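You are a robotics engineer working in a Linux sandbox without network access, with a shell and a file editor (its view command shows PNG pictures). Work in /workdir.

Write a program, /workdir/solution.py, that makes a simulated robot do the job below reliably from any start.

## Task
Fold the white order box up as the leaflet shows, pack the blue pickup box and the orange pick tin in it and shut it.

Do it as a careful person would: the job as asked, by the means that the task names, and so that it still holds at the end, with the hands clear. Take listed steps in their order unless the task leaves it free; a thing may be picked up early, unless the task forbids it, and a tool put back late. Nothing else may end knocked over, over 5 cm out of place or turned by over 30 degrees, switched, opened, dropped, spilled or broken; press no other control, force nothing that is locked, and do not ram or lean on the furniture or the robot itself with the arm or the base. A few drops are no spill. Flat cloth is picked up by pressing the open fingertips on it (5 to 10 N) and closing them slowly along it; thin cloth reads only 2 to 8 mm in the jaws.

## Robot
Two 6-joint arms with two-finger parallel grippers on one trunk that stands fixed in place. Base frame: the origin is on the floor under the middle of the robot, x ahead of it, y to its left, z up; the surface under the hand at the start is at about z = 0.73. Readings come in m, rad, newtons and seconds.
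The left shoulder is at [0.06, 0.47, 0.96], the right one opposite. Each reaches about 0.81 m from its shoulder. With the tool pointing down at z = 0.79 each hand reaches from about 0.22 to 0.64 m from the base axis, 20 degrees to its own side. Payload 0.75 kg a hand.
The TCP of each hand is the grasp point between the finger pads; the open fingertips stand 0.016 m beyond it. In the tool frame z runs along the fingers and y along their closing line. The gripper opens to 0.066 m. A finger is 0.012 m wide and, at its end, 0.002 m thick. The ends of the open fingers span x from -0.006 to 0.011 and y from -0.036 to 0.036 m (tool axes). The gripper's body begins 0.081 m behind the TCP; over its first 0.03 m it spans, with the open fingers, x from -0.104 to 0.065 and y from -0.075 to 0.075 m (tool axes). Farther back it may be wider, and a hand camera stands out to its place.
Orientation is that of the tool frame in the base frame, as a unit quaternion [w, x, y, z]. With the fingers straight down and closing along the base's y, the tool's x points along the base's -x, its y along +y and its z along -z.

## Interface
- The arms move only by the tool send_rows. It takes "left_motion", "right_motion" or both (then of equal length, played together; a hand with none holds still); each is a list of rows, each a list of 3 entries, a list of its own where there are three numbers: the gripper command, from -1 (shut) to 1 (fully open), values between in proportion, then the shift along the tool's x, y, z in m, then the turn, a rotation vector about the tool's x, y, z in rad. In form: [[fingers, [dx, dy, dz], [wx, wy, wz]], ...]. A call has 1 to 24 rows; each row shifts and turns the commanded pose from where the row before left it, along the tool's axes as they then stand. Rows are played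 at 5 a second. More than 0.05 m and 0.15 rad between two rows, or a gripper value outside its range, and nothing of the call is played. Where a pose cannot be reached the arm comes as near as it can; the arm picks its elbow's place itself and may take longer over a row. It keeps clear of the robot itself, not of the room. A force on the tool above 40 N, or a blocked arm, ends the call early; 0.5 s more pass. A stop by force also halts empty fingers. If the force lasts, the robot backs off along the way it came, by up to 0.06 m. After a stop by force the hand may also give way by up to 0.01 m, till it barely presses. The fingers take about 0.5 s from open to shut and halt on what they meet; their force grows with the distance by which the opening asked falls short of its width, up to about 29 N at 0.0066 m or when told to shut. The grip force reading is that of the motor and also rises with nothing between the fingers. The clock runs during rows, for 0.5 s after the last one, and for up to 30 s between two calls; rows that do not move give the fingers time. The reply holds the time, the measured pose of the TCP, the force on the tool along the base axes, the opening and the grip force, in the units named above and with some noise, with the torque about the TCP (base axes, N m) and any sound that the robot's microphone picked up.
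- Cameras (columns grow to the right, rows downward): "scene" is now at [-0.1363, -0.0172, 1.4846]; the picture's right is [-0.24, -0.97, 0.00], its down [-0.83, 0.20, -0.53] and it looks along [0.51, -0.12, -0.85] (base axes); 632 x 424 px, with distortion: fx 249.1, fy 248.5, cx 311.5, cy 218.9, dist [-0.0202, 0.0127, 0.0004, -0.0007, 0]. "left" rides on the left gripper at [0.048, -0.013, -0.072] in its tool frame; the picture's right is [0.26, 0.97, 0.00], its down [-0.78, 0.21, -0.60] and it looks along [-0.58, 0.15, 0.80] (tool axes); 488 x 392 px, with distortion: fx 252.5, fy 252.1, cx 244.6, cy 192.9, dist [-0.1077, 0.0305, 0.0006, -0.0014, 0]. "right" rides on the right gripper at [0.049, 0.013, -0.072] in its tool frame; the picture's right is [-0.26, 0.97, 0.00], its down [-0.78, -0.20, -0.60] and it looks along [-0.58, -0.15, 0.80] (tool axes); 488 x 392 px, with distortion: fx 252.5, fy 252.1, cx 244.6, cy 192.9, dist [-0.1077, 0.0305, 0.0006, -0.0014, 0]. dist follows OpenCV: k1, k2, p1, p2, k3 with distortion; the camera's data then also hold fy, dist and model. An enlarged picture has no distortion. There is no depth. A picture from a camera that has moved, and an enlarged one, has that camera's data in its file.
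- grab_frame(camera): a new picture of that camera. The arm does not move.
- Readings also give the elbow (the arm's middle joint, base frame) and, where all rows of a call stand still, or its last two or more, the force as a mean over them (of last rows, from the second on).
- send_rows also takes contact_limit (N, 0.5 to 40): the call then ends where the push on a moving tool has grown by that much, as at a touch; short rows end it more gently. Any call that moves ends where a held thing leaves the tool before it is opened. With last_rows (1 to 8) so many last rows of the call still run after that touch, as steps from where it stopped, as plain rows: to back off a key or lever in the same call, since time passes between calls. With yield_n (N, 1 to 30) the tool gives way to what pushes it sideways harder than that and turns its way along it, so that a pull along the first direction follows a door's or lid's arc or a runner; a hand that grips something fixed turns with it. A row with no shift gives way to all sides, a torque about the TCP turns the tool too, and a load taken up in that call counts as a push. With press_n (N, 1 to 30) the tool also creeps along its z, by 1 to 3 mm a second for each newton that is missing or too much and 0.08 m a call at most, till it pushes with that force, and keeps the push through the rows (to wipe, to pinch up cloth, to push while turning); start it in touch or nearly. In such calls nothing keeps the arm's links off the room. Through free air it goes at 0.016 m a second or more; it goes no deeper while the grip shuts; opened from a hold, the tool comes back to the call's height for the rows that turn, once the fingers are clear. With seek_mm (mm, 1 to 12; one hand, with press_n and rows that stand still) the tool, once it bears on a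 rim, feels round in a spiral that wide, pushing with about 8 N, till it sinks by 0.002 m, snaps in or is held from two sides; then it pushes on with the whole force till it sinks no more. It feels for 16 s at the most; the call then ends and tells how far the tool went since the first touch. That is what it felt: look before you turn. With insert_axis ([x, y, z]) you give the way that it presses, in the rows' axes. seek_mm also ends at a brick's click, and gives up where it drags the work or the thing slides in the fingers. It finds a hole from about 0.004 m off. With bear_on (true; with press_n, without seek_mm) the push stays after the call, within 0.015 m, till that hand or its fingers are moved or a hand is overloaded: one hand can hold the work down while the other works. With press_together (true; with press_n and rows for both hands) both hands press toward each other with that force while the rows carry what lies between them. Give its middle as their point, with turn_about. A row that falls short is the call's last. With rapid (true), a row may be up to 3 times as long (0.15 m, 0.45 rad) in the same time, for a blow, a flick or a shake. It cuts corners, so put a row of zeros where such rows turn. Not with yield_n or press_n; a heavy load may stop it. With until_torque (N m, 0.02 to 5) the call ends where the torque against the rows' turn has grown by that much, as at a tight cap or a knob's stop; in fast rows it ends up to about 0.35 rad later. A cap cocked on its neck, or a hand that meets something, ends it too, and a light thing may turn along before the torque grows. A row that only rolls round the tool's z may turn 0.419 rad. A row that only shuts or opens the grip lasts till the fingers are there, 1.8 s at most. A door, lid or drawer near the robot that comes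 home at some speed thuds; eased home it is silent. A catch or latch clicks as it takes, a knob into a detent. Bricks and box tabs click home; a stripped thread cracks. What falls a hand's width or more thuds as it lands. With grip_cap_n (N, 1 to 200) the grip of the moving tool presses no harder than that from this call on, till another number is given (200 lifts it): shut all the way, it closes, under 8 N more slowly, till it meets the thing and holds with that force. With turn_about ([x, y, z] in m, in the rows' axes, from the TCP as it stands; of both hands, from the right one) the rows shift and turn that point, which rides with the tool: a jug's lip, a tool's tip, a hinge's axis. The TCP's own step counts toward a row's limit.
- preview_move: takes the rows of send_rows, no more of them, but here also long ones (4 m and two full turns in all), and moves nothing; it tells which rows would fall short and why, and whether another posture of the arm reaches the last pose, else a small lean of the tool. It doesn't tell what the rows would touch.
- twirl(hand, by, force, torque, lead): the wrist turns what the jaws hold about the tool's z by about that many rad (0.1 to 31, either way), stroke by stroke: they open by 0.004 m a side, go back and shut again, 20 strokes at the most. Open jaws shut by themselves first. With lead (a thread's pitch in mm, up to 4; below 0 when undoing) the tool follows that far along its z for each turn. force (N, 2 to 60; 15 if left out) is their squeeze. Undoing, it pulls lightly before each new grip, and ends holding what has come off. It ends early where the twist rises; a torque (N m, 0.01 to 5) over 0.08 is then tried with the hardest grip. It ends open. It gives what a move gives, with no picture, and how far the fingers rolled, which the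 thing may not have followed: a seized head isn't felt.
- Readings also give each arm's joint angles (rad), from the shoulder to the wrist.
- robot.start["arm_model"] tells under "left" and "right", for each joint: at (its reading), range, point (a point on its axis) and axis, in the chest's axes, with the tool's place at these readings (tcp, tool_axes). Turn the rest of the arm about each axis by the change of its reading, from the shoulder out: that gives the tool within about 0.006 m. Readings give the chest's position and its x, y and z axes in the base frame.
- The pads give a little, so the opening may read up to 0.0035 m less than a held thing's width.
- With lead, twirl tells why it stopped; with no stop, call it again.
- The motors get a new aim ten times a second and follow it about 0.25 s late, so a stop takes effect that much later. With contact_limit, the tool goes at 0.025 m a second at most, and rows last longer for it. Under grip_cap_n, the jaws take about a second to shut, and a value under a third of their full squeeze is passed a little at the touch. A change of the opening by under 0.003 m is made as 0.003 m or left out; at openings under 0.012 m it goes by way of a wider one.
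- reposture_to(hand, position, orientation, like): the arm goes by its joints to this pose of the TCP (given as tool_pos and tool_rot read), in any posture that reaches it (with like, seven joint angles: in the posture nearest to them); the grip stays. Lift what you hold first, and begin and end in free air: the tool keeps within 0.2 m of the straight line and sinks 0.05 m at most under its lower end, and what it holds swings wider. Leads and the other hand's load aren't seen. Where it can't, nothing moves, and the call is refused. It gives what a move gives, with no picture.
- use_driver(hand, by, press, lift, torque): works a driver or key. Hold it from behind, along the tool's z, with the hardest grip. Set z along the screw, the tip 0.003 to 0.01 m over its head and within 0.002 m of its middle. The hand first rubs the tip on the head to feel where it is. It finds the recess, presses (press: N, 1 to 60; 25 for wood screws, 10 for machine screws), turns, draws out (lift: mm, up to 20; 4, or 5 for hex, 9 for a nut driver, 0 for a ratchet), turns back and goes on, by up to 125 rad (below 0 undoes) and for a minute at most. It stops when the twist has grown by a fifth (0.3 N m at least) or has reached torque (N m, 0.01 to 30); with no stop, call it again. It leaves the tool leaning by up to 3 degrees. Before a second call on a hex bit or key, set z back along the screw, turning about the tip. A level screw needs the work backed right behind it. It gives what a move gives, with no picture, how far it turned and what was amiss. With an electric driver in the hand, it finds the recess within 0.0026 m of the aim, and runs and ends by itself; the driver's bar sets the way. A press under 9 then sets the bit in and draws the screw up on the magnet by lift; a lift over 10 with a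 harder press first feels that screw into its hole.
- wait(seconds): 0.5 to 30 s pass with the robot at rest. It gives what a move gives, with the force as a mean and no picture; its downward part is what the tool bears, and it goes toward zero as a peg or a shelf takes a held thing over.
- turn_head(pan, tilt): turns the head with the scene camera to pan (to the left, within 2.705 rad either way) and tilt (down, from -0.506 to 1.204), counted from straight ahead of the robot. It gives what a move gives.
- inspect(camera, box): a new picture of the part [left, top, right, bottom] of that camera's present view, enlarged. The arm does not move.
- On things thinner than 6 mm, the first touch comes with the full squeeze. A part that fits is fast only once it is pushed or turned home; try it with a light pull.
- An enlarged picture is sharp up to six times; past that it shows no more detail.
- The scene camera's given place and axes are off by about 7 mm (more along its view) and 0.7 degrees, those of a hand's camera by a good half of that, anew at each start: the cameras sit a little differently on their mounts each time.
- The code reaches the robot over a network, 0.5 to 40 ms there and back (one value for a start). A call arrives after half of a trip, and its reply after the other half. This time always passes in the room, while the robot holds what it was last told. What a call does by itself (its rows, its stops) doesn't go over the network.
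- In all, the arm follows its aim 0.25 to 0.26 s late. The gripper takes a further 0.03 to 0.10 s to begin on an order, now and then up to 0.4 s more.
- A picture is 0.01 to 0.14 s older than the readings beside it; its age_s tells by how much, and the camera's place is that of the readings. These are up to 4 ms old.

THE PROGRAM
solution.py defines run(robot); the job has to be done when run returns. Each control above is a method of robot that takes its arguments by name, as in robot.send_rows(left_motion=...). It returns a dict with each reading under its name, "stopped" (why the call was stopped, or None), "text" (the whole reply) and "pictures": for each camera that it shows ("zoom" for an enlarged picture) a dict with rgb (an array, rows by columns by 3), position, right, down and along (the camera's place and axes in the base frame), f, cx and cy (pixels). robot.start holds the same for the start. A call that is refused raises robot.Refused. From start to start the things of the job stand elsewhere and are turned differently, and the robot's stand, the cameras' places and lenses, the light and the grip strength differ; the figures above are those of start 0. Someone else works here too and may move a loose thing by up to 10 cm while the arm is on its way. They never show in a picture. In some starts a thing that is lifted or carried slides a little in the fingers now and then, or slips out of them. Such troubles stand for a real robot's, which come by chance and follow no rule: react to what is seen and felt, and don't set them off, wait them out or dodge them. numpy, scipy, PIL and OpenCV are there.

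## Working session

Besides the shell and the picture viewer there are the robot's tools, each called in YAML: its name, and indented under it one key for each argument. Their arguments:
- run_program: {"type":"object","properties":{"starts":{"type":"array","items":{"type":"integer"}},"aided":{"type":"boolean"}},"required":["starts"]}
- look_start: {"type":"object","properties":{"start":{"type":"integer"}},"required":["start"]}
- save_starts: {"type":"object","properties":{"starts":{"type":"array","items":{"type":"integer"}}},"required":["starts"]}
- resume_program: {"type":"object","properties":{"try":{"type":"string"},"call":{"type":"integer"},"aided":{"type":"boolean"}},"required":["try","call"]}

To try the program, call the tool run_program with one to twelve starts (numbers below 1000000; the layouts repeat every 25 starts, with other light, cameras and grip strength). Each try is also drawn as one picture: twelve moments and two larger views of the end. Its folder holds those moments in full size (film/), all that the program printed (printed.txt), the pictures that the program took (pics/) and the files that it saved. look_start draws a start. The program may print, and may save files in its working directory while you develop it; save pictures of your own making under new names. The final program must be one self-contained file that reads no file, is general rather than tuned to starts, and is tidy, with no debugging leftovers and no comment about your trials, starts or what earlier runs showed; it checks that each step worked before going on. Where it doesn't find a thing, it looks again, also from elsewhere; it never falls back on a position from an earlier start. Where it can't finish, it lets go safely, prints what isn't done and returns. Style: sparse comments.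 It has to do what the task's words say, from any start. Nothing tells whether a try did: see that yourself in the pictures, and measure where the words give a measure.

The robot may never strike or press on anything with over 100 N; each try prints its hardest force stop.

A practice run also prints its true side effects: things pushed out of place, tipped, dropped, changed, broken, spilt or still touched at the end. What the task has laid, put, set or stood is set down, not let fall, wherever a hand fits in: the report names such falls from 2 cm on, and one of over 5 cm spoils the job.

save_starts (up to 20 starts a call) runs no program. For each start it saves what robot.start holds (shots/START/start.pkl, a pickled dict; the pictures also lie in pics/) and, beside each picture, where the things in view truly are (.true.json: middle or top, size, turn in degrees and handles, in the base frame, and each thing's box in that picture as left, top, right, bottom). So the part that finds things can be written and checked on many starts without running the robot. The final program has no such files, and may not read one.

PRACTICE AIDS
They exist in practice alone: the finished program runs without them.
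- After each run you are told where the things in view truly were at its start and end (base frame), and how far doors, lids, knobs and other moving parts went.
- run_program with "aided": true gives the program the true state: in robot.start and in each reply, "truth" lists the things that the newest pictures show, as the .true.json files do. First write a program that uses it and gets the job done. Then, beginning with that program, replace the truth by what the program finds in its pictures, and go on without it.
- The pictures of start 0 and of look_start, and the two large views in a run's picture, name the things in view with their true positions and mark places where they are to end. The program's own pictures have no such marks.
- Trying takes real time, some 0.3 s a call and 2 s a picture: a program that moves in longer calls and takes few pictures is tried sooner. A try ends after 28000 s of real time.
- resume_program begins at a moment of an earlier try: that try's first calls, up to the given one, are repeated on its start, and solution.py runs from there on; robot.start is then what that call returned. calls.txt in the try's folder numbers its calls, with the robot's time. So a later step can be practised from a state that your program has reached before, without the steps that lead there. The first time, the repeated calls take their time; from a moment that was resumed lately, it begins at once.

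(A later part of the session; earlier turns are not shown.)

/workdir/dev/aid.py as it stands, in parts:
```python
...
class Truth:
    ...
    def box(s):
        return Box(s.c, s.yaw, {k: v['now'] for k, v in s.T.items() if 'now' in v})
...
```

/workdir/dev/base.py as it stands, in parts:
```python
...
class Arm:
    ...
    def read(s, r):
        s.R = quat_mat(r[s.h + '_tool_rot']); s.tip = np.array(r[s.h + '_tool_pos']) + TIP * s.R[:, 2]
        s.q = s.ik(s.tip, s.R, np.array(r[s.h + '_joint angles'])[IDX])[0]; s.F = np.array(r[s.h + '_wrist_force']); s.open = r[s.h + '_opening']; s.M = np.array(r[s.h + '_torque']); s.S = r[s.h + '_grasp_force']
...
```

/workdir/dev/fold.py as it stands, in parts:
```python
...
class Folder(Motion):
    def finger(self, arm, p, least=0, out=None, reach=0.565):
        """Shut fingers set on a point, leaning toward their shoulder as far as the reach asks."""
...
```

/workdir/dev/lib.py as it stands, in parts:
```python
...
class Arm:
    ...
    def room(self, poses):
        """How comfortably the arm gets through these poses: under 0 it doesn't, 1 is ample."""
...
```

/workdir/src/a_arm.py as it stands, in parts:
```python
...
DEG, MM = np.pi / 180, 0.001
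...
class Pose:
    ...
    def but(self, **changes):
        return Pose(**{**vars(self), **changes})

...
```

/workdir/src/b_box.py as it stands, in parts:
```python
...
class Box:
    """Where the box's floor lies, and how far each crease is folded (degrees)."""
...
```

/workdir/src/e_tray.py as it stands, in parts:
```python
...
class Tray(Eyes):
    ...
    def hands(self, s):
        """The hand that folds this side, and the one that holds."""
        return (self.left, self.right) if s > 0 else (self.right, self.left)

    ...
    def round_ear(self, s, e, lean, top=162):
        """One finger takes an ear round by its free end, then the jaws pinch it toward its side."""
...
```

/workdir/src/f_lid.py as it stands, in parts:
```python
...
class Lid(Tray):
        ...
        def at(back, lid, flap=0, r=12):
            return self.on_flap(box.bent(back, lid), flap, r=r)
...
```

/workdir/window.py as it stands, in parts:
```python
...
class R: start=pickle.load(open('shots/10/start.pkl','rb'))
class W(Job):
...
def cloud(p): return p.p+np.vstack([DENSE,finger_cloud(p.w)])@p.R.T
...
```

```bash
cd /workdir && cat src/d_eyes.py; cat rep.py res.py mv.py v/tr.py window.py v/w1.py v/w2.py
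```

```text
CELL = 0.004
PLAN = np.stack(np.meshgrid(np.arange(-0.1, 1.2, CELL), np.arange(-0.75, 0.95, CELL), TABLE, indexing='ij'), -1)[:, :, 0]
CUBE = np.array(list(itertools.product((-1, 1), repeat=3)))
# Hand poses over the blank for calibration: place (mm), lean along u and v, roll (degrees).
SURVEY = {'left': [(-100, 270, 130, -10, -30, -20), (60, 130, 70, 0, 30, -170), (-80, 100, 130, 40, -40, 100),
                   (-160, 160, 110, 40, 15, -60), (-10, -190, 90, 10, -35, 40), (-60, -120, 50, -15, -25, 10)],
          'right': [(-60, -140, 70, 40, -35, 160), (-40, -190, 60, -5, 15, 80), (-70, -190, 80, 20, 40, 80),
                    (-110, -90, 50, -25, 40, 10), (-150, 60, 140, 20, 35, -50), (-160, -90, 90, 30, -10, 70)]}


def corners(box):
    return [box.place(np.full(len(panel[3]), i), np.pad(panel[3], ((0, 0), (0, 1)))) for i, panel in enumerate(PANELS.values())]


def warmth(view):
    """For each pixel: 1 where it is warmer and lighter than the table, -1 where it is like it, 0 where hidden."""
    tone = view.log[..., 0] - 0.88 * view.log[..., 1]
    xy = view.project(PLAN[95:190:2, 110:340:2])[0]
    table = sample(tone, xy)[sample(view.hidden, xy, cv2.INTER_NEAREST, 1) == 0]
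    return np.tanh((tone - np.percentile(table, 15) - 0.1) / 0.04) * (view.hidden == 0)


def locate(view, box, turns, reach):
    """Where the box's shadow on the table, as the camera casts it, best matches what isn't table."""
    seen = sample(warmth(view), view.project(PLAN)[0]).astype(np.float32)
    best, home = (-np.inf,), np.round((box.c - PLAN[0, 0])[:2] / CELL).astype(int)
    count = int(reach / CELL)
    seen = cv2.getRectSubPix(seen, (2 * (count + 130) + 1,) * 2, (int(home[1]), int(home[0])))
    for turn in turns:
        shadow = np.zeros((261, 261), np.uint8)
        for P in corners(Box(box.c, box.yaw + turn * DEG, box.angles)):
            P = view.p + (P - view.p) * (view.p[2] - TABLE) / (view.p[2] - P[:, 2:])
            cv2.fillPoly(shadow, [np.int32(((P - PLAN[tuple(home)])[:, 1::-1] / CELL + 130) * 8)], 1, shift=3)
        pattern = 2.0 * shadow - cv2.dilate(shadow, np.ones((11, 11))) - 0.75 * cv2.erode(shadow, np.ones((11, 11)))
        _, score, _, at = cv2.minMaxLoc(cv2.matchTemplate(seen, np.float32(pattern / np.abs(pattern).sum()), cv2.TM_CCORR))
        best = max(best, (score, turn, at))
    score, turn, at = best
    return Box(box.c[:2] + (np.array(at[::-1]) - count) * CELL, box.yaw + turn * DEG, box.angles), score


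def moved(box, by, names=()):
    return Box(box.c[:2] + by[:2], box.yaw + by[2], {**box.angles, **{name: box.angles[name] + a for name, a in zip(names, by[3:])}})


def track(views, box, changes, fixed=(), far=False):
    """Fit the box to the scene's view and those of the hands; the creases in changes should have moved to those angles, but may not have."""
    bare, old, box = [np.minimum(warmth(view), 0) for view in views], box.angles, box.but(changes)
    expected = box.angles

    def merit(box, views):
        edges = [Edges(view, box) for view in views]
        return sum(e.support().sum() + table[e.label >= 0].sum() * np.median(np.r_[e.pixel, 1]) ** 2 / 40 for e, table in zip(edges, bare))

    def refine(box, reaches):
        loose = [name for name in NAMES[1:] if name not in fixed and (name in changes or box.angles[name] > 2)]

        def model(x):
            return moved(box, x, loose), views[:1] + [view.nudged(by) for view, by in zip(views[1:], x[3 + len(loose):].reshape(-1, 6))]
        sigma = [0.01, 0.01, 0.05] + [5 if name in changes else 2 for name in loose] + ([0.002] * 3 + [0.005] * 3) * len(views[1:])
        return model(fit(model, np.array(sigma), reaches)[0])
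    found = locate(views[0], box, np.arange(-48, 49, 3) if far else np.arange(-12, 13, 2), 0.2 if far else 0.045)[0]
    box, seen = max((refine(start, (10, 7, 4)) for start in (found, box)), key=lambda fitted: merit(*fitted))
    box = max([box] + [box.but({name: old[name] + (angle - old[name]) * t for name, angle in changes.items()}) for t in np.linspace(1, 0, 9)],
              key=lambda box: merit(box, seen))
    for _ in range(3):
        edges, before = [Edges(view, box) for view in seen], box
        owner, support = np.concatenate([e.owner for e in edges]), np.concatenate([e.support() for e in edges])
        for name in NAMES[1:]:
            if name not in fixed and (name in changes or len(views) > 2 and support[owner == NAMES.index(name)].sum() < -3):
                hinged = name in ('back wall', 'lid')
                angles = np.r_[box.angles[name], 0:max(old[name], expected[name], 0 if hinged else 92) + 20:3 if hinged else 6]
                box = max((box.but({name: a}) for a in angles), key=lambda b: merit(b, seen) - min(abs(b.angles[name] - expected[name]), 40) / 8)
        if 'lid' in changes:
            back, lid = box.angles['back wall'], box.angles['lid']
            box = max((box.bent(back + d, lid - d * k) for d in range(-36, 37, 4) for k in (1.05, 1.25) if -5 <= back + d < 95), key=lambda b: merit(b, seen))
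        box, seen = refine(box, (7, 5, 3, 2))
        if all(abs(box.angles[name] - before.angles[name]) < 5 for name in NAMES):
            break
    return box, [Edges(view, box).search(2) for view in seen]


class Camera:
    """A hand's camera: its given and its true place in the tool's frame."""

    def __init__(self, arm, picture):
        view, self.arm = View(picture), arm
        self.given = self.true = view.seen_from(arm.R.T @ (view.p - arm.tip), arm.R.T @ view.R)

    def shoot(self, robot):
        """A view, and the joints' readings for it."""
        view = View(robot.grab_frame(camera=self.arm.name)['pictures'][self.arm.name])
        R = view.R @ self.given.R.T
        return view, self.arm.ik(view.p - R @ self.given.p, R)[0]

    def learn(self, views):
        """Find the fingers, which stay put in these views."""
        still = copy.copy(self.given)
        still.rgb = np.max([view.rgb for view in views], 0)
        grey = still.rgb.mean(2)
        still.hidden = cv2.dilate(np.uint8(grey < 0.5 * np.percentile(grey, 70)), np.ones((15, 15)))
        self.true = still.seen_from(still.p + find_fingers(still), still.R)

    def turned(self, by):
        return self.true.seen_from(rotv(by) @ self.true.p, rotv(by) @ self.true.R)

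    def placed(self, view, q, by=np.zeros(9)):
        p, R = self.arm.chain(q + self.arm.offset + by[:6])[:2]
        true = self.turned(by[6:])
        view = view.seen_from(p + R @ true.p, R @ true.R)
        view.hidden = true.hidden
        return view


class Eyes(Motion):
    def __init__(self, robot):
        super().__init__(robot)
        self.scene, self.fix = View(robot.start['pictures']['scene']), np.zeros(6)
        self.cameras = {arm: Camera(arm, robot.start['pictures'][arm.name]) for arm in self.arms}
        self.fixed, self.calibrated = (), False

    def mask(self, view):
        view.cover(view.hidden, np.array([(x, y, 0.835) for x in (-0.3, 0.197) for y in (-0.7, 0.7)]))
        for arm in self.arms:
            joints = arm.chain(arm.q)[3]
            fingers = [np.array([(x, s * (arm.opening / 2 + y), z) for xs, ys, z in (((-0.009, 0.009), (-0.004, 0.007), 0.004), ((-0.028, 0.028), (-0.002, 0.034), -0.06), ((-0.028, 0.028), (-0.002, 0.034), -0.1))
                                 for x in xs for y in ys]) for s in (1, -1)]
            parts = [np.vstack([joints[i] + CUBE * r, joints[k] + CUBE * r]) for i, k, r in ((1, 2, 0.05), (2, 4, 0.033))]
            for part in parts + [arm.tip + points @ arm.R.T for points in (*fingers, HULL[:16] * 1.08, np.vstack([HULL[:8], HULL[16:]]) * 1.08)]:
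                view.cover(view.hidden, part)
        return view

    def zoom(self, points, margin=0.06):
        """An enlarged view of the scene round these points."""
        xy = self.scene.project((points[:, None] + CUBE * margin * [1, 1, 0]).reshape(-1, 3))[0]
        size = np.array(self.scene.size[::-1])
        half = np.array([3, 2]) * int(np.clip(np.ceil((np.ptp(xy, axis=0) / [6, 4]).max()), 18, size[0] // 6))
        middle = np.clip((xy.min(0) + xy.max(0)) // 2, half, size - half).astype(int)
        reply = self.robot.inspect(camera='scene', box=np.r_[middle - half, middle + half].tolist())
        return self.mask(View(reply['pictures']['zoom']).nudged(self.fix))

    def look(self, changes=None):
        """Bring the model of the box up to date; parked hands look too."""
        hands = [self.shoot(arm) for arm in self.arms if self.calibrated and arm.parked()]
        for far in (False, True):
            self.views = [self.zoom(np.vstack(corners(self.box) + corners(self.box.but(changes or {}))), 0.18 if far else 0.05)] + hands
            box, edges = track(self.views, self.box, changes or {}, self.fixed if self.calibrated else NAMES, far)
            self.shares = [round(e.share(), 1) for e in edges]  #D
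            if edges[0].share() > (0.3 if far and len(hands) == 2 else 0.5):
                self.box = box
                return box
        raise Failed('the order box was lost from sight')

    def find_blank(self):
        for pan in (0, 0.5, -0.5, None):
            view = self.zoom(np.array([[0.15, -0.3, TABLE], [0.7, 0.6, TABLE]]))
            box = locate(view, Box((0.42, 0.1), 0), range(-180, 180, 4), 0.3)[0]
            x, (edges,) = fit(lambda x: (moved(box, x), [view]), np.array([0.02, 0.02, 0.1]), (10, 6, 4, 3))
            if edges.share() > 0.4:
                return moved(box, x)
            if pan is not None:
                self.take(self.robot.turn_head(pan=pan, tilt=0.95))
                self.scene = View(self.robot.grab_frame(camera='scene')['pictures']['scene'])
        raise Failed('the flat order box was not found')

    def shoot(self, arm):
        return self.cameras[arm].placed(*self.cameras[arm].shoot(self.robot))

    def find(self, item):
        """Look for an item from the head, and then through the right hand's camera from over the table."""
        arm, views = self.right, [self.zoom(np.array([[0.25, -0.45, TABLE], [0.7, 0.2, TABLE]]))]
        for spot in (None, (0.36, -0.29), self.box.at(-20, -70)[:2], (0.52, -0.27), (0.3, -0.18), (0.52, -0.12), (0.4, -0.4)):
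            if spot is not None:
                self.travel(arm, arm.finger(np.r_[spot, TABLE + 0.14]).but(w=JAWS))
            views.append(self.shoot(arm))
            place = item.find(views[:1] + views[1:][-2:], (0.48, -0.15), (0.3, 0.45))
            self.keep('goods', (views[:1] + views[1:][-2:], item.name, place))  #D
            if place is not None:
                return place
        raise Failed(f'the {item.name} was not found')

    def calibrate(self):
        """Find the joints' offsets and the cameras' true places from pictures of the flat blank."""
        box = self.box
        shots, scenes = [], [self.zoom(np.vstack(corners(box)))]
        for arm, camera in self.cameras.items():
            for u, v, z, a, b, roll in SURVEY[arm.name]:
                self.travel(arm, Pose(box.at(u, v, z), box.B @ frame([np.tan(a * DEG), np.tan(b * DEG), -1], [-sin(roll), cos(roll), 0])))
                shots.append((arm, *camera.shoot(self.robot)))
            self.park(arm)
            shots.append((arm, *camera.shoot(self.robot)))
            camera.learn([view for owner, view, _ in shots if owner is arm])
        scenes.append(self.zoom(np.vstack(corners(box))))
        own = {self.left: np.s_[9:18], self.right: np.s_[18:]}

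        def model(x):
            return moved(box, x), [self.cameras[arm].placed(view, q, x[own[arm]]) for arm, view, q in shots] + [scene.nudged(x[3:9]) for scene in scenes]
        sigma = np.array([0.02, 0.02, 0.04] + [0.007, 0.007, 0.007, 0.012, 0.012, 0.012] + [0.02, 0.01, 0.01, 0.04, 0.03, 0.04, 0.003, 0.003, 0.003] * 2)
        x, edges = fit(model, sigma, (40, 28, 20, 14, 10, 7, 5, 4, 3))
        self.keep('cal', (shots, scenes, box, [c.true for c in self.cameras.values()]))  #D
        self.say('cal', round(min(e.share() for e in edges), 1))  #D
        if np.median([e.share() for e in edges]) < 0.4 or min(e.share() for e in edges[-2:]) < 0.5:
            raise Failed('the pictures of the blank do not agree')
        self.fix, self.calibrated = x[3:9], True
        for arm, camera in self.cameras.items():
            arm.correct(x[own[arm]][:6])
            camera.true = camera.turned(x[own[arm]][6:])
        self.box = moved(box, x)


def rep(f,*pairs):
    s=open(f).read()
    for a,b in zip(pairs[::2],pairs[1::2]):
        assert s.count(a)==1,(f,s.count(a),a[:70])
        s=s.replace(a,b)
    open(f,'w').write(s)
def between(f,a,b,new):
    s=open(f).read(); assert s.count(a)==1,(s.count(a),a); i=s.index(a); j=s.index(b,i+1) if b else len(s)
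    open(f,'w').write(s[:i]+new+s[j:])
"""python res.py RUN_startS[:stage][,...] stage [stop] : build solution.py that resumes there; prints the call numbers"""
import sys,pickle,base64,zlib,os
st=[pickle.load(open(f'runs/{d.split(":")[0]}/state.pkl','rb'))[0][(d.split(':')+[sys.argv[2]])[1]] for d in sys.argv[1].split(',')]
open('v/extra.py','w').write(f"import base64, zlib\nRESUME = pickle.loads(zlib.decompress(base64.b64decode({base64.b64encode(zlib.compress(pickle.dumps(st)))!r})))\nSTOP = {(sys.argv[3:] or [None])[0]!r}\n")
os.system('sh mk.sh v/extra.py'); print('calls',[s['calls'] for s in st])
"""python mv.py RUN_startS first last [l|r]: tips in the box frame per call"""
import sys,pickle,numpy as np,cv2
np.set_printoptions(precision=0,suppress=True,linewidth=200)
for n,w,stop,arms,b in pickle.load(open(f'runs/{sys.argv[1]}/state.pkl','rb'))[1]:
    if int(sys.argv[2])<=n<=int(sys.argv[3]):
        t=''
        for h,(tip,R,o,sq,ap,aR,aw,F) in zip('lr',arms):
            if h in (sys.argv[4:] or ['lr'])[0]: t+=f" | {h} {b['B'].T@(tip-b['c'])*1000} d{b['B'].T@(tip-ap)*1000} r{b['B'].T@cv2.Rodrigues(R@aR.T)[0].ravel()*57.3} w{o*1000:.1f}/{aw*1000:.0f} g{sq:.0f} F{b['B'].T@F}"
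        print(n,w,(stop or '')[:30],t.replace('.  ',' ').replace('. ',' ').replace('.]',']'))
exec(open('dev/u1.py').read())
ims=[]; show=sys.argv[2].split(',') if len(sys.argv)>2 else []; first={}; only=len(sys.argv)>3
for d,i,(_,(views,was,names,fixed,call),truth,fresh,T) in looks(sys.argv[1]):
    key=f'{d[9:]}:{call}'
    if only and key not in show: continue
    t0=time.time(); b,E=track(views,was,names,fixed); err=np.r_[(b.c-truth.c)[:2]*1000,(b.yaw-truth.yaw)/DEG]; f=first.setdefault(d,err*(not only))
    bad=' '.join(f'{SHORT[n]}{truth.angles[n]:.0f}{b.angles[n]-truth.angles[n]:+.0f}' for n in NAMES if n in fresh and abs(b.angles[n]-truth.angles[n])>(2.5 if n in names else 5))
    if bad or np.abs(err-f).max()>2.2 or E[0].share()<0.7 or key in show: print(key,f'{time.time()-t0:.1f}s sh',[round(e.share(),1) for e in E],(err-f).round(1),bad,'|',' '.join(f'{SHORT[n]}{b.angles[n]:.0f}' for n in names))
    if key in show:
        row=[overlay(e.view,e,424/e.view.size[0]) for e in E]; row=np.hstack(row); ims.append(np.pad(row,((0,0),(0,1700-row.shape[1]),(0,0))))
if ims: sheet(ims,1)
import sys,pickle,glob,traceback
exec(compile(''.join(open(f).read() for f in sorted(glob.glob('src/*.py'))),'<s>','exec'))
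DENSE=np.array([[x,y,z] for xs,y0,zs in (((-25,0,19),75,(-97,-124)),((45,62),22,(-86,-108)),((-53,-80,-107),30,(-121,-156)),((-38,0,32),35,(-150,-183,-216,-250)),((-15,15),20,(-40,)),((0,),2,(0,))) for x in xs for y in np.linspace(-y0,y0,2+y0//20) for z in zs])/1000
class R: start=pickle.load(open('shots/10/start.pkl','rb'))
class W(Job):
    def __init__(s,box):
        Motion.__init__(s,R); s.box=box; s.worst={}; s.far=0; s.fixed=()
        for a in s.arms: a.aim=a.home
    def bad(s,k,v):
        if v<s.worst.get(k,(9,))[0]: s.worst[k]=(v,[f.lineno for f in traceback.extract_stack(limit=7) if f.filename=='<s>' and f.name not in ('go','against','travel','both','release','pinch','unpinch')][-1:])
    def move(s,ways,step=0.035,turn=0.125,free=False,**o):
        rows={}
        for arm,way in ways.items():
            rows[arm],a=[],arm.aim
            for b in way:
                c=int(np.ceil(max(np.linalg.norm(b.p-a.p)/0.04,np.linalg.norm(logr(a.R.T@b.R))/0.2,1)-1e-6)); rows[arm]+=[a.toward(b,(i+1)/c) for i in range(c)]; a=b
        for i in range(max(map(len,rows.values()),default=0)):
            for arm,way in rows.items():
                if i>=len(way): continue
                p=arm.aim=way[i]; q,reach=arm.ik(p.p,p.R); arm.tip,arm.R,arm.opening,arm.squeeze=p.p,p.R,max(p.w,0.003),15
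                J=arm.fk(q)[2]; qc=q+J.T@np.r_[p.F,np.cross(p.R@p.at,p.F)]/STIFFNESS; hull=p.p+HULL@p.R.T; c=arm.fk(qc); hc=c[0]+HULL@c[1].T; n=arm.name[0].upper()
                s.bad(n+'r',(0.6-max(reach,arm.ik(*c[:2])[1]))/0.01); m=np.minimum(qc-LOW,HIGH-qc); s.bad(n+'j%d'%(m.argmin()+1),m.min()/0.02); s.bad(n+'s',(q[4]-0.15)/0.05)
                s.bad(n+'p',np.maximum(hc[:,0]-0.2,hc[:,2]-0.84).min()/0.01); s.far=max(s.far,hull[:,0].max())
            A,B=[a.aim.p+DENSE@a.aim.R.T for a in s.arms]
            s.bad('g',(np.sqrt(((A[:,None]-B[None])**2).sum(2).min())-0.012)/0.01)
        s.clicks+=0.3*(s.clicks>0 or o.get('step')==0.007 or step==0.007)
    def say(s,*a): pass
    def grip(s,arm,pose,cap=200): s.go(arm,pose.but(w=0)); return 0.006 if traceback.extract_stack()[-2].name=='take_wall' else 0.003
    def release(s,arm,pose,w): s.go(arm,pose.but(w=w))
    def look(s,changes=None): s.box=s.box.but(changes or {}); return s.box
def scan(name,f,xs,ys,yaws,angles={}):
    print(name,xs)
    for yaw in yaws:
        for y in ys:
            out=[]
            for x in xs:
                w=W(Box((x,y),yaw*DEG,angles)); f(w)
                k=min(w.worst,key=lambda k:w.worst[k][0]); out.append('%4.1f%-3s:%-4s'%(w.worst[k][0],k,w.worst[k][1][0] if w.worst[k][1] else ''))
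            print(' %3d %.2f'%(yaw,y),''.join(out))
def finger_cloud(w):
    P=[]
    for s in (1,-1):
        for d in (0,8,16,26,36,46,55,70,85,97):
            hx=min(5+0.344*d,23); y0=w/2/MM+0.087*min(d,30); y1=w/2/MM+min(2+0.445*d,27)
            P+=[(x,s*y,-d) for x in (-hx,0,hx) for y in (y0,y1)]
    return np.array(P)/1000
def cloud(p): return p.p+np.vstack([DENSE,finger_cloud(p.w)])@p.R.T
def box_gap(box,P,names=None):
    R,t=fold(box.angles); Q=(P-box.c)@box.B/MM; out={}
    for i,n in enumerate(NAMES):
        if names and n not in names: continue
        L=(Q-t[i])@R[i]; o=np.float32(PANELS[n][3]); near=np.abs(L[:,2])<40
        out[n]=min([np.hypot(max(-cv2.pointPolygonTest(o,(float(a),float(b)),True),0),c) for a,b,c in L[near]]+[40])-1.5
    return out
UP={**ROLLED,'left back ear':88,'right back ear':88}
exec(open('window.py').read())
A={**UP,'back wall':42,'lid':46}
for s in (-1,1): scan('wing%d'%s,lambda w:(w.fold_wing(s),w.park()),(.30,.315,.33,.345,.36),(-0.003,0.023),(-93.5,-84.5),A)
scan('flap',lambda w:(w.fold_flap(),w.carry(FOR_SHUTTING[0]),w.park()),(.30,.315,.33,.345,.36),(-0.003,0.023),(-93.5,-84.5),A)
scan('drag',lambda w:(w.drag(FOR_WINGS[0]),w.park()),(.28,.30,.33,.36,.39),(-0.03,0.05),(-105,-70),A)
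scan('drag2',lambda w:(w.drag(FOR_SHUTTING[0]),w.park()),(.31,.34,.37,.40,.43),(0.0,0.1),(-25,15),A)
scan('drag3',lambda w:(w.drag(FOR_LID[0]),w.park()),(.36,.38,.40,.42,.44),(0.06,0.13),(-15,8),UP)
exec(open('window.py').read())
for e in (1,-1):
  for s in (1,-1):
    def f(w):
        w.ear(s,e); w.worst={k:v for k,v in w.worst.items() if k==K}
    for K in ('g',): scan('ear%d%d'%(s,e),f,(.385,.40),(0.11,),(-6,0),{'left side':70,'right side':70})
```

```bash
cd /workdir && for s in 33 15 9; do echo "=== $s"; cat runs/083_start$s/printed.txt | cut -c1-700; done; nproc; uptime
```

```text
=== 33

[5] found313 135 13  ERR -7 -3 -0.2;
[16] 431 120 12  ERR -7 -4 -0.2; cal 0.6 w66/66;
[72] calibrated441 129 13  ERR 2 5 0.7;
[77] 441 128 13 ; engaged 50 [48, 0] w0/52; pried RS33 w0/52;
[97] 444 128 13 RS7;
[108] 435 120 12 ; engaged 48 [48, 0] w52/0; pried LS28 w51/0;
[132] 435 120 12 LS6; engaged 46 [46, 0] w36/0; swept RS135 w35/0;
[166] 431 121 14 RS70; engaged 48 [47, 0] w0/37; swept LS109 w0/36;
[198] 446 125 21 LS53;
[209] 433 117 14 ; swept LS139 w0/35;
[237] 436 117 14 LS72;
[248] 416 107 2 ;
[259] 405 108 -1 ;
[270] 396 109 -2 ; half RBE68 RS77 -5 w60/0; round RBE167 w15/0;
[291] 397 110 -2 RBE86; half LBE67 LS85 -3 w60/0; round LBE160 w16/0;
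[312] 401 108 -4 LBE84;
[323] 397 110 -3 ; half RFE57 RS76 1 w0/60; round RFE167 w0/16;
[344] 397 110 -3 RFE90; half LFE57 LS87 8 w0/60; round LFE165 w0/15;
[365] 397 110 -3 LFE89; tipped LS92 FW41 w3/0;
[387] 393 101 -8 LS91 FW16; over FW90 WT66 IW14 w3/57; down FW90 WT97 IW61 LFE90 RFE90 w3/34; vice FW90 WT70 IW110 w3/9;   heard: click, click
 press 2 WT81 [93.0, 2.0, 45.0] w0/9;
[442] 396 99 -6 ; gripped ? L-2 LF0 w2/8; A BW90 L21 LF-0 w2/9;
[473] 395 86 -7 BW49 L79 LF-16 ERR -0 -8 0.0 !BW64-15 !L64+15;
[476] 396 93 -6 BW42 L90 LF-20 !BW45-4 !L86+4; r 2 w2/8;
[499] 349 22 -88 BW40 L40;
[520] 330 10 -89 BW40 L41; taken BW46 L52 LLW0 w2/66; pinched RLW1 w2/2; rolled BW39 L53 LLW129 w3/3; pinched LLW170 w5/2;
[567] 334 15 -90 BW44 L40 LLW95; taken BW46 L52 RLW1 w64/2; pinched LLW165 w7/2; rolled BW43 L53 RLW134 w7/2;starting over: a wing was not pinched flat (jaws at 0.0384)
  at 604 ['fold_wing:1215', 'wrap:1192']

[618] 359 45 -70 BW41 L44 RLW72;
[641] 331 12 -88 BW40 L44; taken BW47 L51 RLW68 w66/2; pinched LLW165 w7/2; rolled BW42 L53 RLW135 w8/2;starting over: a wing was not pinched flat (jaws at 0.0372)
  at 678 ['fold_wing:1215', 'wrap:1192']

[692] 347 -14 -83 BW42 L42 RLW73;
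[713] 331 10 -89 BW42 L42;[0.7, 0.5, 0.6] taken BW43 L54 RLW71 w66/2; pinched LLW166 w7/2; rolled BW38 L55 RLW134 w7/2;starting over: a wing was not pinched flat (jaws at 0.0399)
  at 750 ['fold_wing:1215', 'wrap:1192']

[764] 342 -7 -82 BW40 L44 RLW76;
[785] 329 9 -89 BW41 L43; taken BW45 L53 RLW74 w66/2; pinched LLW165 w7/2; rolled BW40 L54 RLW134 w7/2; pinched RLW172 w6/5;
[832] 329 -5 -87 BW46 L39 RLW99 !BW42+4 !L44-5;[0.6, 0.5, 0.6]
[853] 331 9 -88 BW44 L40;[0.6, 0.5, 0.6] pinched RLW162 w2/7; folded BW40 L53 LF22 w2/7; folded BW40 L52 LF114 w2/8; folded BW40 L51 LF52 w2/7;
[900] 370 31 -6 BW32 L35 LF48;
[902] blue (array([0.28]), np.float64(1.0)) 7 -0 -6 -0 | 
[905] 370 31 -6 BW33 L34;
[909] blue (array([0.24]), np.float64(1.0)) 7 -0 -6 -0 | 0 1 1 -0 | 
[929] blue (array([0.3]), np.float64(1.0)) -0 0 2 0 | 
[932] 370 31 -6 BW33 L34;
[934] oran (array([0.4]), np.float64(1.0)) 1 3 3 3 | 
[937] 370 31 -6 BW33 L34;
[941] oran (array([0.25]), np.float64(1.0)) 1 3 3 3 | 5 7 -6 -2 | 
[964] oran (array([0.55]), np.float64(1.0)) -1 1 8 1 | 
[969] 370 31 -6 BW33 L34; lowered BW90 L62 LLW101 RLW96 LF49 w66/0; tuck 19 BW86 L75 LLW101 RLW96 LF98 w66/66; tuck 17 BW86 L76 LLW101 RLW96 LF117 w66/66; tuck 10 BW86 L83 LLW100 RLW95 LF117 w66/66; tuck 10 BW87 L84 LLW100 RLW95 LF92 w65/66; tuck 7 BW87 L88 LLW100 RLW95 LF90 w65/66;
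[1006] 370 24 -6 BW86 L96 LF86;
=== 15

[5] found457 124 -6  ERR 4 -5 0.3;
[16] 427 118 8  ERR 4 -5 -0.1;
[25] 431 120 11  ERR 4 -5 -0.2; cal 0.7 w66/66;
[81] calibrated422 124 10  ERR -5 -1 -0.3;
[86] 422 124 10 ;
[97] 431 123 12 ; engaged 50 [49, 1] w0/52; pried RS33 w0/52;
[117] 432 124 11 RS8; engaged 48 [47, 0] w51/0; pried LS31 w51/0;
[141] 432 125 11 LS7; engaged 46 [46, 0] w37/0; swept RS134 w36/0;
[175] 427 125 14 RS68; engaged 48 [47, 1] w0/37; swept LS134 w0/35;
[207] 435 127 17 LS67;
[218] 417 109 2 ;
[229] 401 108 -1 ;
[240] 397 109 -2 ; half RBE62 RS81 0 w60/0; round RBE169 w14/0;
[261] 397 110 -2 RBE90; half LBE69 LS83 -1 w60/0; round LBE157 w16/0;
[282] 402 107 -3 LBE83;
[293] 395 108 -3 ; half RFE58 RS78 0 w0/60; round RFE169 w0/15;
[314] 395 107 -3 RFE90; half LFE61 LS86 3 w0/60; round LFE164 w0/16;
[335] 397 107 -3 LFE88; tipped LS92 FW40 w3/0;
[357] 396 100 -7 LS91 FW14; over FW91 WT64 IW14 w3/56; down FW90 WT98 IW60 LFE90 RFE90 w3/34; vice FW90 WT70 IW110 w3/9;   heard: click, click
 press 2 WT81 [85.0, 2.0, 41.0] w0/9;
[412] 403 96 -8 ; gripped ? L-2 LF1 w2/8; A BW90 L24 LF-1 w2/9;
[443] 405 88 -9 BW46 L84 LF-18 ERR -1 -6 0.4 !BW60-14 !L70+14;
[446] 405 94 -9 BW38 L94 LF-20 !L90+4; r 3 w2/8;
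[469] 344 20 -88 BW41 L45 !LF-5+9;
[490] 330 11 -89 BW41 L46; taken BW42 L56 LLW1 w2/66; pinched RLW1 w2/2; rolled BW38 L56 LLW134 w2/2; pinched LLW172 w5/2;
[537] 328 15 -92 BW44 L45 LLW95;[0.7, 0.6, 0.5] taken BW45 L52 RLW1 w64/2; pinched LLW167 w6/2; rolled BW43 L52 RLW135 w7/2; pinched RLW160 w6/9;
[584] 338 10 -91 BW43 L47 RLW88; taken BW46 L52 RLW86 w64/2;starting over: a wing was not pinched flat (jaws at 0.0000)
  at 603 ['fold_wing:1208', 'wrap:1192']

[617] 349 2 -93 BW41 L49 RLW88;
[638] 332 9 -90 BW40 L48;[0.7, 0.6, 0.5] taken BW44 L54 RLW86 w66/2; pinched LLW164 w7/2; rolled BW41 L54 RLW136 w8/2;starting over: a wing was not pinched flat (jaws at 0.0392)
  at 675 ['fold_wing:1215', 'wrap:1192']

[689] 346 -8 -83 BW41 L45 RLW82;
[710] 329 11 -90 BW40 L46; taken BW44 L53 RLW82 w66/2; pinched LLW166 w7/2; rolled BW41 L54 RLW137 w7/2;starting over: a wing was not pinched flat (jaws at 0.0388)
  at 747 ['fold_wing:1215', 'wrap:1192']

[761] 348 -9 -81 BW42 L44 RLW83 !LF-6+11;[0.7, 0.5, 0.6]Not done: not folded: right lid wing
  at 761 ['work:1420', 'make_wings:1392', 'until:1355']
=== 9

[5] found470 79 -8  ERR 5 -5 0.1;
[16] 440 120 9  ERR 5 -4 -0.1; cal 0.4 w66/66;
[74] calibrated427 125 9  ERR -9 1 -0.0;
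[79] 427 125 9 ; engaged 50 [50, 1] w0/52; pried RS32 w0/52;
[99] 429 125 9 RS7; engaged 48 [48, 0] w51/0; pried LS31 w50/0;
[123] 429 126 9 LS6; engaged 47 [47, 0] w38/0; swept RS135 w36/0;
[157] 424 126 11 RS69;
[168] 432 124 12 ; engaged 48 [48, 1] w0/38; swept LS120 w0/36;
[200] 443 127 16 LS54;
[211] 438 120 13 ; swept LS140 w0/36;
[239] 439 120 13 LS74;
[250] 412 108 2 ;
[261] 404 107 -0 ;
[272] 398 108 -2 ; half RBE57 RS82 -1 w60/0; round RBE168 w15/0;
[293] 397 107 -2 RBE87; half LBE55 LS87 -3 w60/0; round LBE164 w16/0;
[314] 408 98 -7 LBE87;
[325] 396 107 -4 ; half RFE59 RS78 -1 w0/60; round RFE167 w0/15;
[346] 396 107 -4 RFE91; half LFE58 LS88 5 w0/60; round LFE164 w0/16;
[367] 396 107 -4 LFE88; tipped LS92 FW38 w3/0;
[389] 395 96 -8 LS90 FW14; over FW90 WT62 IW14 w3/57; down FW90 WT98 IW59 LFE90 RFE90 w3/34; vice FW90 WT70 IW110 w3/9;   heard: click, click
 press 2 WT81 [96.0, 1.0, 41.0] w0/9;
[444] 403 94 -9 ; gripped ? L-1 LF1 w2/8; A BW90 L21 LF2 w2/9;
[475] 405 88 -10 BW48 L80 LF-15 ERR -1 -4 0.0 !BW55-7 !L74+7;
[478] 406 91 -10 BW36 L97 LF-20; r 7 w2/8;
[501] 349 20 -89 BW42 L50 !RLW1+10;[0.7, 0.5, 0.6]
[522] 333 10 -89 BW42 L49 !RLW1+16;[0.7, 0.5, 0.6] taken BW43 L55 LLW1 w2/64; pinched RLW1 w2/2; rolled BW42 L52 LLW135 w2/3; pinched LLW168 w6/2;
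[569] 332 13 -90 BW42 L53 LLW93;[0.7, 0.4, 0.6] taken BW43 L55 RLW0 w64/2; pinched LLW161 w8/2; rolled BW41 L54 RLW134 w8/2;starting over: a wing was not pinched flat (jaws at 0.0367)
  at 606 ['fold_wing:1215', 'wrap:1192']

[620] 347 -13 -86 BW39 L51 RLW68;[0.6, 0.4, 0.5]
[641] 334 3 -90 BW39 L51;[0.7, 0.4, 0.6] taken BW42 L56 RLW68 w66/2; pinched LLW163 w7/2; rolled BW39 L56 RLW136 w8/2; pinched RLW172 w7/5;
[688] 337 -10 -88 BW42 L54 RLW97;[0.6, 0.4, 0.5]
[709] 329 10 -89 BW42 L53;[0.6, 0.4, 0.5] pinched RLW172 w2/3; folded BW37 L56 LF22 w2/3; folded BW37 L54 LF114 w2/3; folded BW37 L54 LF52 w2/3;
[756] 368 74 -8 BW31 L37 LF45;starting over: the flap was not gripped
  at 766 ['drag:1120', 'take_flap:1095', 'take_card:1084']

[781] 370 60 -14 BW30 L43;starting over: the flap was not gripped
  at 791 ['drag:1120', 'take_flap:1095', 'take_card:1084']

[806] 393 45 -14 BW26 L49;starting over: the flap was not gripped
  at 816 ['drag:1120', 'take_flap:1095', 'take_card:1084']

[831] 411 32 -14 BW26 L49;starting over: the flap was not gripped
  at 841 ['drag:1120', 'take_flap:1095', 'take_card:1084']

[856] 436 15 -11 BW25 L48;starting over: the flap was not gripped
  at 866 ['drag:1120', 'take_flap:1095', 'take_card:1084']

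[881] 456 -2 -11 BW24 L48;starting over: the flap was not gripped
  at 891 ['drag:1120', 'take_flap:1095', 'take_card:1084']

[906] 473 -23 -11 BW21 L47;Not done: the box could not be brought into reach
  at 906 ['work:1420', 'make_flap:1398', 'until:1350', 'bring:1345']
2
 04:15:34 up  1:50,  0 users,  load average: 0.01, 0.02, 0.00
```

```bash
cd /workdir && cat > v/w2.py <<'E'
exec(open('window.py').read())
for v,lean in ((-45,32),(-45,40),(-60,38),(-60,44),(-70,38),(-78,38),(-50,46)):
  out=[]
  for s in (1,-1):
    for x,yaw in ((.385,-6),(.385,0),(.40,-6),(.40,0)):
        w=W(Box((x,0.11),yaw*DEG,{'left side':70,'right side':70})); arm,other=w.hands(1)
        hold=other.finger(w.box.at(62*s,v,3),lean,w.box.B@Y).but(F=-15*Z)
        way=max((w.round_ear(s,1,l) for l in (30,20,10,38,45)),key=lambda way:min(arm.room(way),0.3))
        A=cloud(hold); g=min(np.sqrt(((A[:,None]-cloud(p)[None])**2).sum(2).min()) for p in way)
        out.append('%3.0f/%.1f/%2.0f'%(g*1000,other.room([hold]),np.degrees(np.arccos(-way[0].R[2,2]))))
  print(v,lean,out)
E
python v/w2.py; python mv.py 083_start9 293 314 | cut -c1-260
```

```text
-45 32 [' 46/0.4/30', ' 56/0.2/30', ' 51/0.3/30', ' 72/0.2/30', '  5/0.4/10', '  5/0.6/10', ' 46/0.5/30', '  5/0.7/10']
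-45 40 [' 66/0.5/30', ' 66/0.3/30', ' 66/0.4/30', ' 72/0.2/30', ' 13/0.1/10', ' 13/0.4/10', ' 66/0.2/30', ' 13/0.5/10']
-60 38 [' 76/0.6/30', ' 76/0.4/30', ' 76/0.5/30', ' 76/0.3/30', ' 22/0.1/10', ' 22/0.4/10', ' 76/0.2/30', ' 22/0.5/10']
-60 44 [' 92/0.7/30', ' 92/0.4/30', ' 92/0.5/30', ' 92/0.3/30', ' 38/0.2/10', ' 38/0.4/10', ' 92/0.2/30', ' 38/0.5/10']
-70 38 [' 85/0.7/30', ' 85/0.5/30', ' 85/0.6/30', ' 85/0.4/30', ' 31/0.1/10', ' 31/0.4/10', ' 85/0.2/30', ' 31/0.4/10']
-78 38 [' 93/0.7/30', ' 93/0.6/30', ' 93/0.7/30', ' 93/0.4/30', ' 39/0.1/10', ' 39/0.4/10', ' 93/0.2/30', ' 39/0.4/10']
-50 46 [' 88/0.6/30', ' 88/0.4/30', ' 88/0.5/30', ' 88/0.2/30', ' 34/0.2/10', ' 34/0.4/10', ' 88/0.2/30', ' 34/0.5/10']
295 ear:942   | l [-128 132  76] d[ 3 -2 4] r[-0 -1 -0] w0.0/0 g20 F[-1 -1 -5] | r [-61 -48 58] d[ 1 -3 -2] r[-1 -0 0] w0.0/0 g18 F[-0 0 0]
297 ear:943   | l [-128 132  76] d[ 3 -2 4] r[-0 -1 -0] w0.0/0 g20 F[ -1 -3 -10] | r [-60 -48 15] d[ 2 -3 -3] r[-0 -0 -0] w0.0/0 g18 F[-2 0 2]
299 ear:944   | l [-126 130  31] d[ 4 -4 4] r[-1 -1 -0] w0.0/0 g19 F[-1 0 -4] | r [-61 -47  6] d[ 1 -2 -0] r[-0 -0 0] w0.0/0 g18 F[ -1  1 -16]
301 ear:945   | l [-87 117 33] d[ 9 -3 6] r[-1 -1 0] w60.2/60 g0 F[-1 -4 -8] | r [-58 -49  5] d[ 4 -4 -0] r[-1 -0 0] w0.0/0 g18 F[  1  7 -17]
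304 ear:950   | l [-83 66 33] d[13 11 6] r[ 0 -1 1] w15.6/15 g0 F[ -1 -10 -12] | r [-53 -53  5] d[ 9 -8 -1] r[-0 1 -2] w0.0/0 g17 F[  4 16 -36]
307 ear:952   | l [-88 105 89] d[ 3 -4 2] r[-0 -1 -0] w59.8/60 g0 F[-1 2 3] | r [-54 -53  5] d[ 8 -8 -0] r[-1 0 -1] w0.0/0 g18 F[  2 11 -23]
309 ear:953   | l [-88 105 90] d[ 4 -4 3] r[-0 -1 -0] w59.8/60 g0 F[-1 1 2] | r [-58 -46 90] d[ 4 -1 -6] r[-0 -0 -0] w0.0/0 g18 F[-2 -3 4]
311 park:289   | l [-109 369 207] d[-1 -1 -3] r[0 0 0] w66.0/66 g0 F[-2 1 6] | r [ -86 -391 209] d[-0 -1 -1] r[ 1 -0 -0] w65.6/66 g0 F[-1 -1 -0]
```

```bash
cd /workdir && for a in "33 464 484" "15 434 452" "9 466 484"; do set -- $a; echo == $1; python mv.py 083_start$1 $2 $3 | cut -c1-200; done
```

```text
== 33
464 grip:275   | l [  1 317 83] d[ 1 -7 -1] r[-1 0 -1] w1.9/0 g27 F[-2 3 -2] | r [ -39 -104  20] d[ 1 -3 -4] r[-1 0 0] w8.4/0 g27 F[-0 -1 4]
467 raise_lid:1148   | l [  1 318 76] d[ 1 -9 -3] r[-1 0 -1] w1.9/0 g27 F[-4 6 2] | r [-41 -96 21] d[-1 -2 -3] r[ 0 -0 -0] w8.4/0 g27 F[-2 -3 3]
469 raise_lid:1150   | l [ -0  4 237] d[-0 5 3] r[-1 -1 1] w1.9/0 g27 F[-0 1 -5] | r [-39 -97 21] d[ 1 -3 -3] r[-0 -0 -0] w9.1/0 g27 F[-2 -1 4]
472 raise_lid:1152   | l [  4 -2 196] d[ 4 -7 16] r[-1 -2 -1] w1.9/0 g27 F[  2  1 -14] | r [-40 -98 20] d[ 0 -3 -4] r[-0 0 -0] w8.4/0 g27 F[-1 -1 4]
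475 raise_lid:1158   | l [  4  7 178] d[ 4 -7 14] r[-1 -2 -1] w1.9/0 g27 F[ 0 1 -8] | r [-40 -93 20] d[ 0 -3 -4] r[-0 0 -0] w8.4/0 g27 F[-2 -2 5]
478 raise_lid:1162   | l [  0 84 229] d[ 1 -2 7] r[-1 -2 0] w1.9/0 g27 F[ 0 1 -5] | r [-40 -93 20] d[-1 -3 -4] r[-0 0 0] w8.4/0 g27 F[-2 -2 4]
480 raise_lid:1163   | l [ -0 84 229] d[ 0 -2 8] r[-1 -2 0] w1.9/0 g27 F[-1 1 -1] | r [-40 -93 20] d[-1 -2 -4] r[-1 -0 0] w8.4/0 g26 F[-0 1 1]
482 release:282   | l [ -0 85 229] d[ 0 -2 8] r[-1 -2 0] w1.9/0 g27 F[-1 1 -1] | r [-38 -95 19] d[ 1 -4 -5] r[-1 0 0] w30.4/30 g0 F[-1 -1 5]
484 raise_lid:1165   | l [ -1 85 229] d[ 0 -2 8] r[-1 -2 0] w1.9/0 g27 F[-1 1 -1] | r [   5 -200  81] d[ 4 -2 -1] r[-1 -0 -0] w30.4/30 g0 F[-1 1 1]
== 15
434 grip:275   | l [  3 321 81] d[ 3 -7 -3] r[-1 0 -1] w1.8/0 g30 F[-2 3 -2] | r [ -39 -101  24] d[ 1 0 -0] r[-0 -0 -0] w8.4/0 g30 F[ 2 4 -4]
437 raise_lid:1148   | l [  2 320 76] d[ 2 -7 -4] r[-1 0 -1] w1.8/0 g30 F[-3 4 1] | r [-41 -92 26] d[-1 2 2] r[ 0 -0 -0] w8.4/0 g30 F[-0 -1 -1]
439 raise_lid:1150   | l [  1  5 233] d[ 1 2 -0] r[-0 -1 0] w1.8/0 g29 F[-0 1 -4] | r [-38 -93 27] d[2 1 3] r[ 0 -0 -1] w9.1/0 g30 F[-0 2 -5]
442 raise_lid:1152   | l [  2  1 190] d[ 2 -7 11] r[-0 -2 -1] w1.8/0 g30 F[  1  2 -11] | r [-39 -94 24] d[1 0 1] r[ 0 -0 -1] w8.4/0 g30 F[ 0 2 -2]
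445 raise_lid:1158   | l [  1  9 175] d[ 3 -6 10] r[-0 -2 -1] w1.8/0 g30 F[-1 2 -7] | r [-39 -94 24] d[1 0 1] r[ 0 -0 -1] w8.4/0 g30 F[-0 1 -2]
448 raise_lid:1162   | l [ -1 82 225] d[ 2 -6 4] r[-0 -1 -0] w1.8/0 g30 F[-3 2 -3] | r [-39 -93 24] d[1 1 0] r[-0 -0 -0] w8.4/0 g30 F[ 1 2 -5]
450 raise_lid:1163   | l [ -2 82 225] d[ 2 -6 4] r[-1 -1 -0] w1.8/0 g30 F[-1 1 -0] | r [-40 -94 24] d[ 0 1 -0] r[-1 -0 -0] w8.4/0 g30 F[ 1 3 -2]
452 release:282   | l [ -2 82 225] d[ 2 -6 4] r[-1 -1 -0] w1.8/0 g30 F[-1 1 -1] | r [-40 -92 25] d[0 2 1] r[-0 0 0] w30.4/30 g0 F[ 1 1 -1]
== 9
466 grip:275   | l [  2 323 84] d[ 2 -3 0] r[-0 0 -0] w2.0/0 g25 F[-1 1 -2] | r [ -39 -102  24] d[ 1 -1 -1] r[-0 -0 0] w8.5/0 g25 F[-0 -1 1]
469 raise_lid:1148   | l [  0 323 77] d[ 0 -4 -3] r[-1 0 -0] w2.0/0 g25 F[-3 2 1] | r [-41 -94 23] d[-1 1 -0] r[ 0 -0 0] w8.5/0 g25 F[-1 -2 1]
471 raise_lid:1150   | l [  3  8 237] d[3 7 4] r[-0 -1 0] w2.0/0 g25 F[-1 0 -4] | r [-39 -95 23] d[ 1 -1 -1] r[ 0 -0 -0] w9.2/0 g25 F[-1 -0 2]
474 raise_lid:1152   | l [  4  4 193] d[ 4 -3 14] r[-1 -2 -1] w2.0/0 g25 F[  2  1 -11] | r [-39 -95 23] d[ 1 -1 -1] r[ 0 -0 -0] w8.5/0 g25 F[-1 -0 1]
477 raise_lid:1158   | l [  1  5 175] d[ 4 -2 11] r[-1 -1 -1] w2.0/0 g25 F[-1 2 -4] | r [-40 -94 23] d[ 1 -1 -1] r[ 0 -0 -0] w8.5/0 g25 F[-2 -1 3]
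480 raise_lid:1162   | l [  0 90 231] d[4 3 5] r[-0 -1 0] w2.0/0 g25 F[-3 0 -1] | r [-40 -93 23] d[ 1 -1 -1] r[ 0 -0 -0] w8.5/0 g25 F[-1 -1 1]
482 raise_lid:1163   | l [ -1 90 231] d[4 3 6] r[-1 -1 -0] w2.0/0 g25 F[-1 1 -1] | r [-40 -94 23] d[ 2 -1 -1] r[ 0 -0 0] w8.5/0 g26 F[-1 -2 1]
484 release:282   | l [ -1 90 232] d[3 3 6] r[-1 -1 -0] w2.0/0 g24 F[-2 1 1] | r [-39 -95 23] d[ 2 -2 -1] r[-0 -0 0] w30.6/30 g0 F[-1 -1 1]
```

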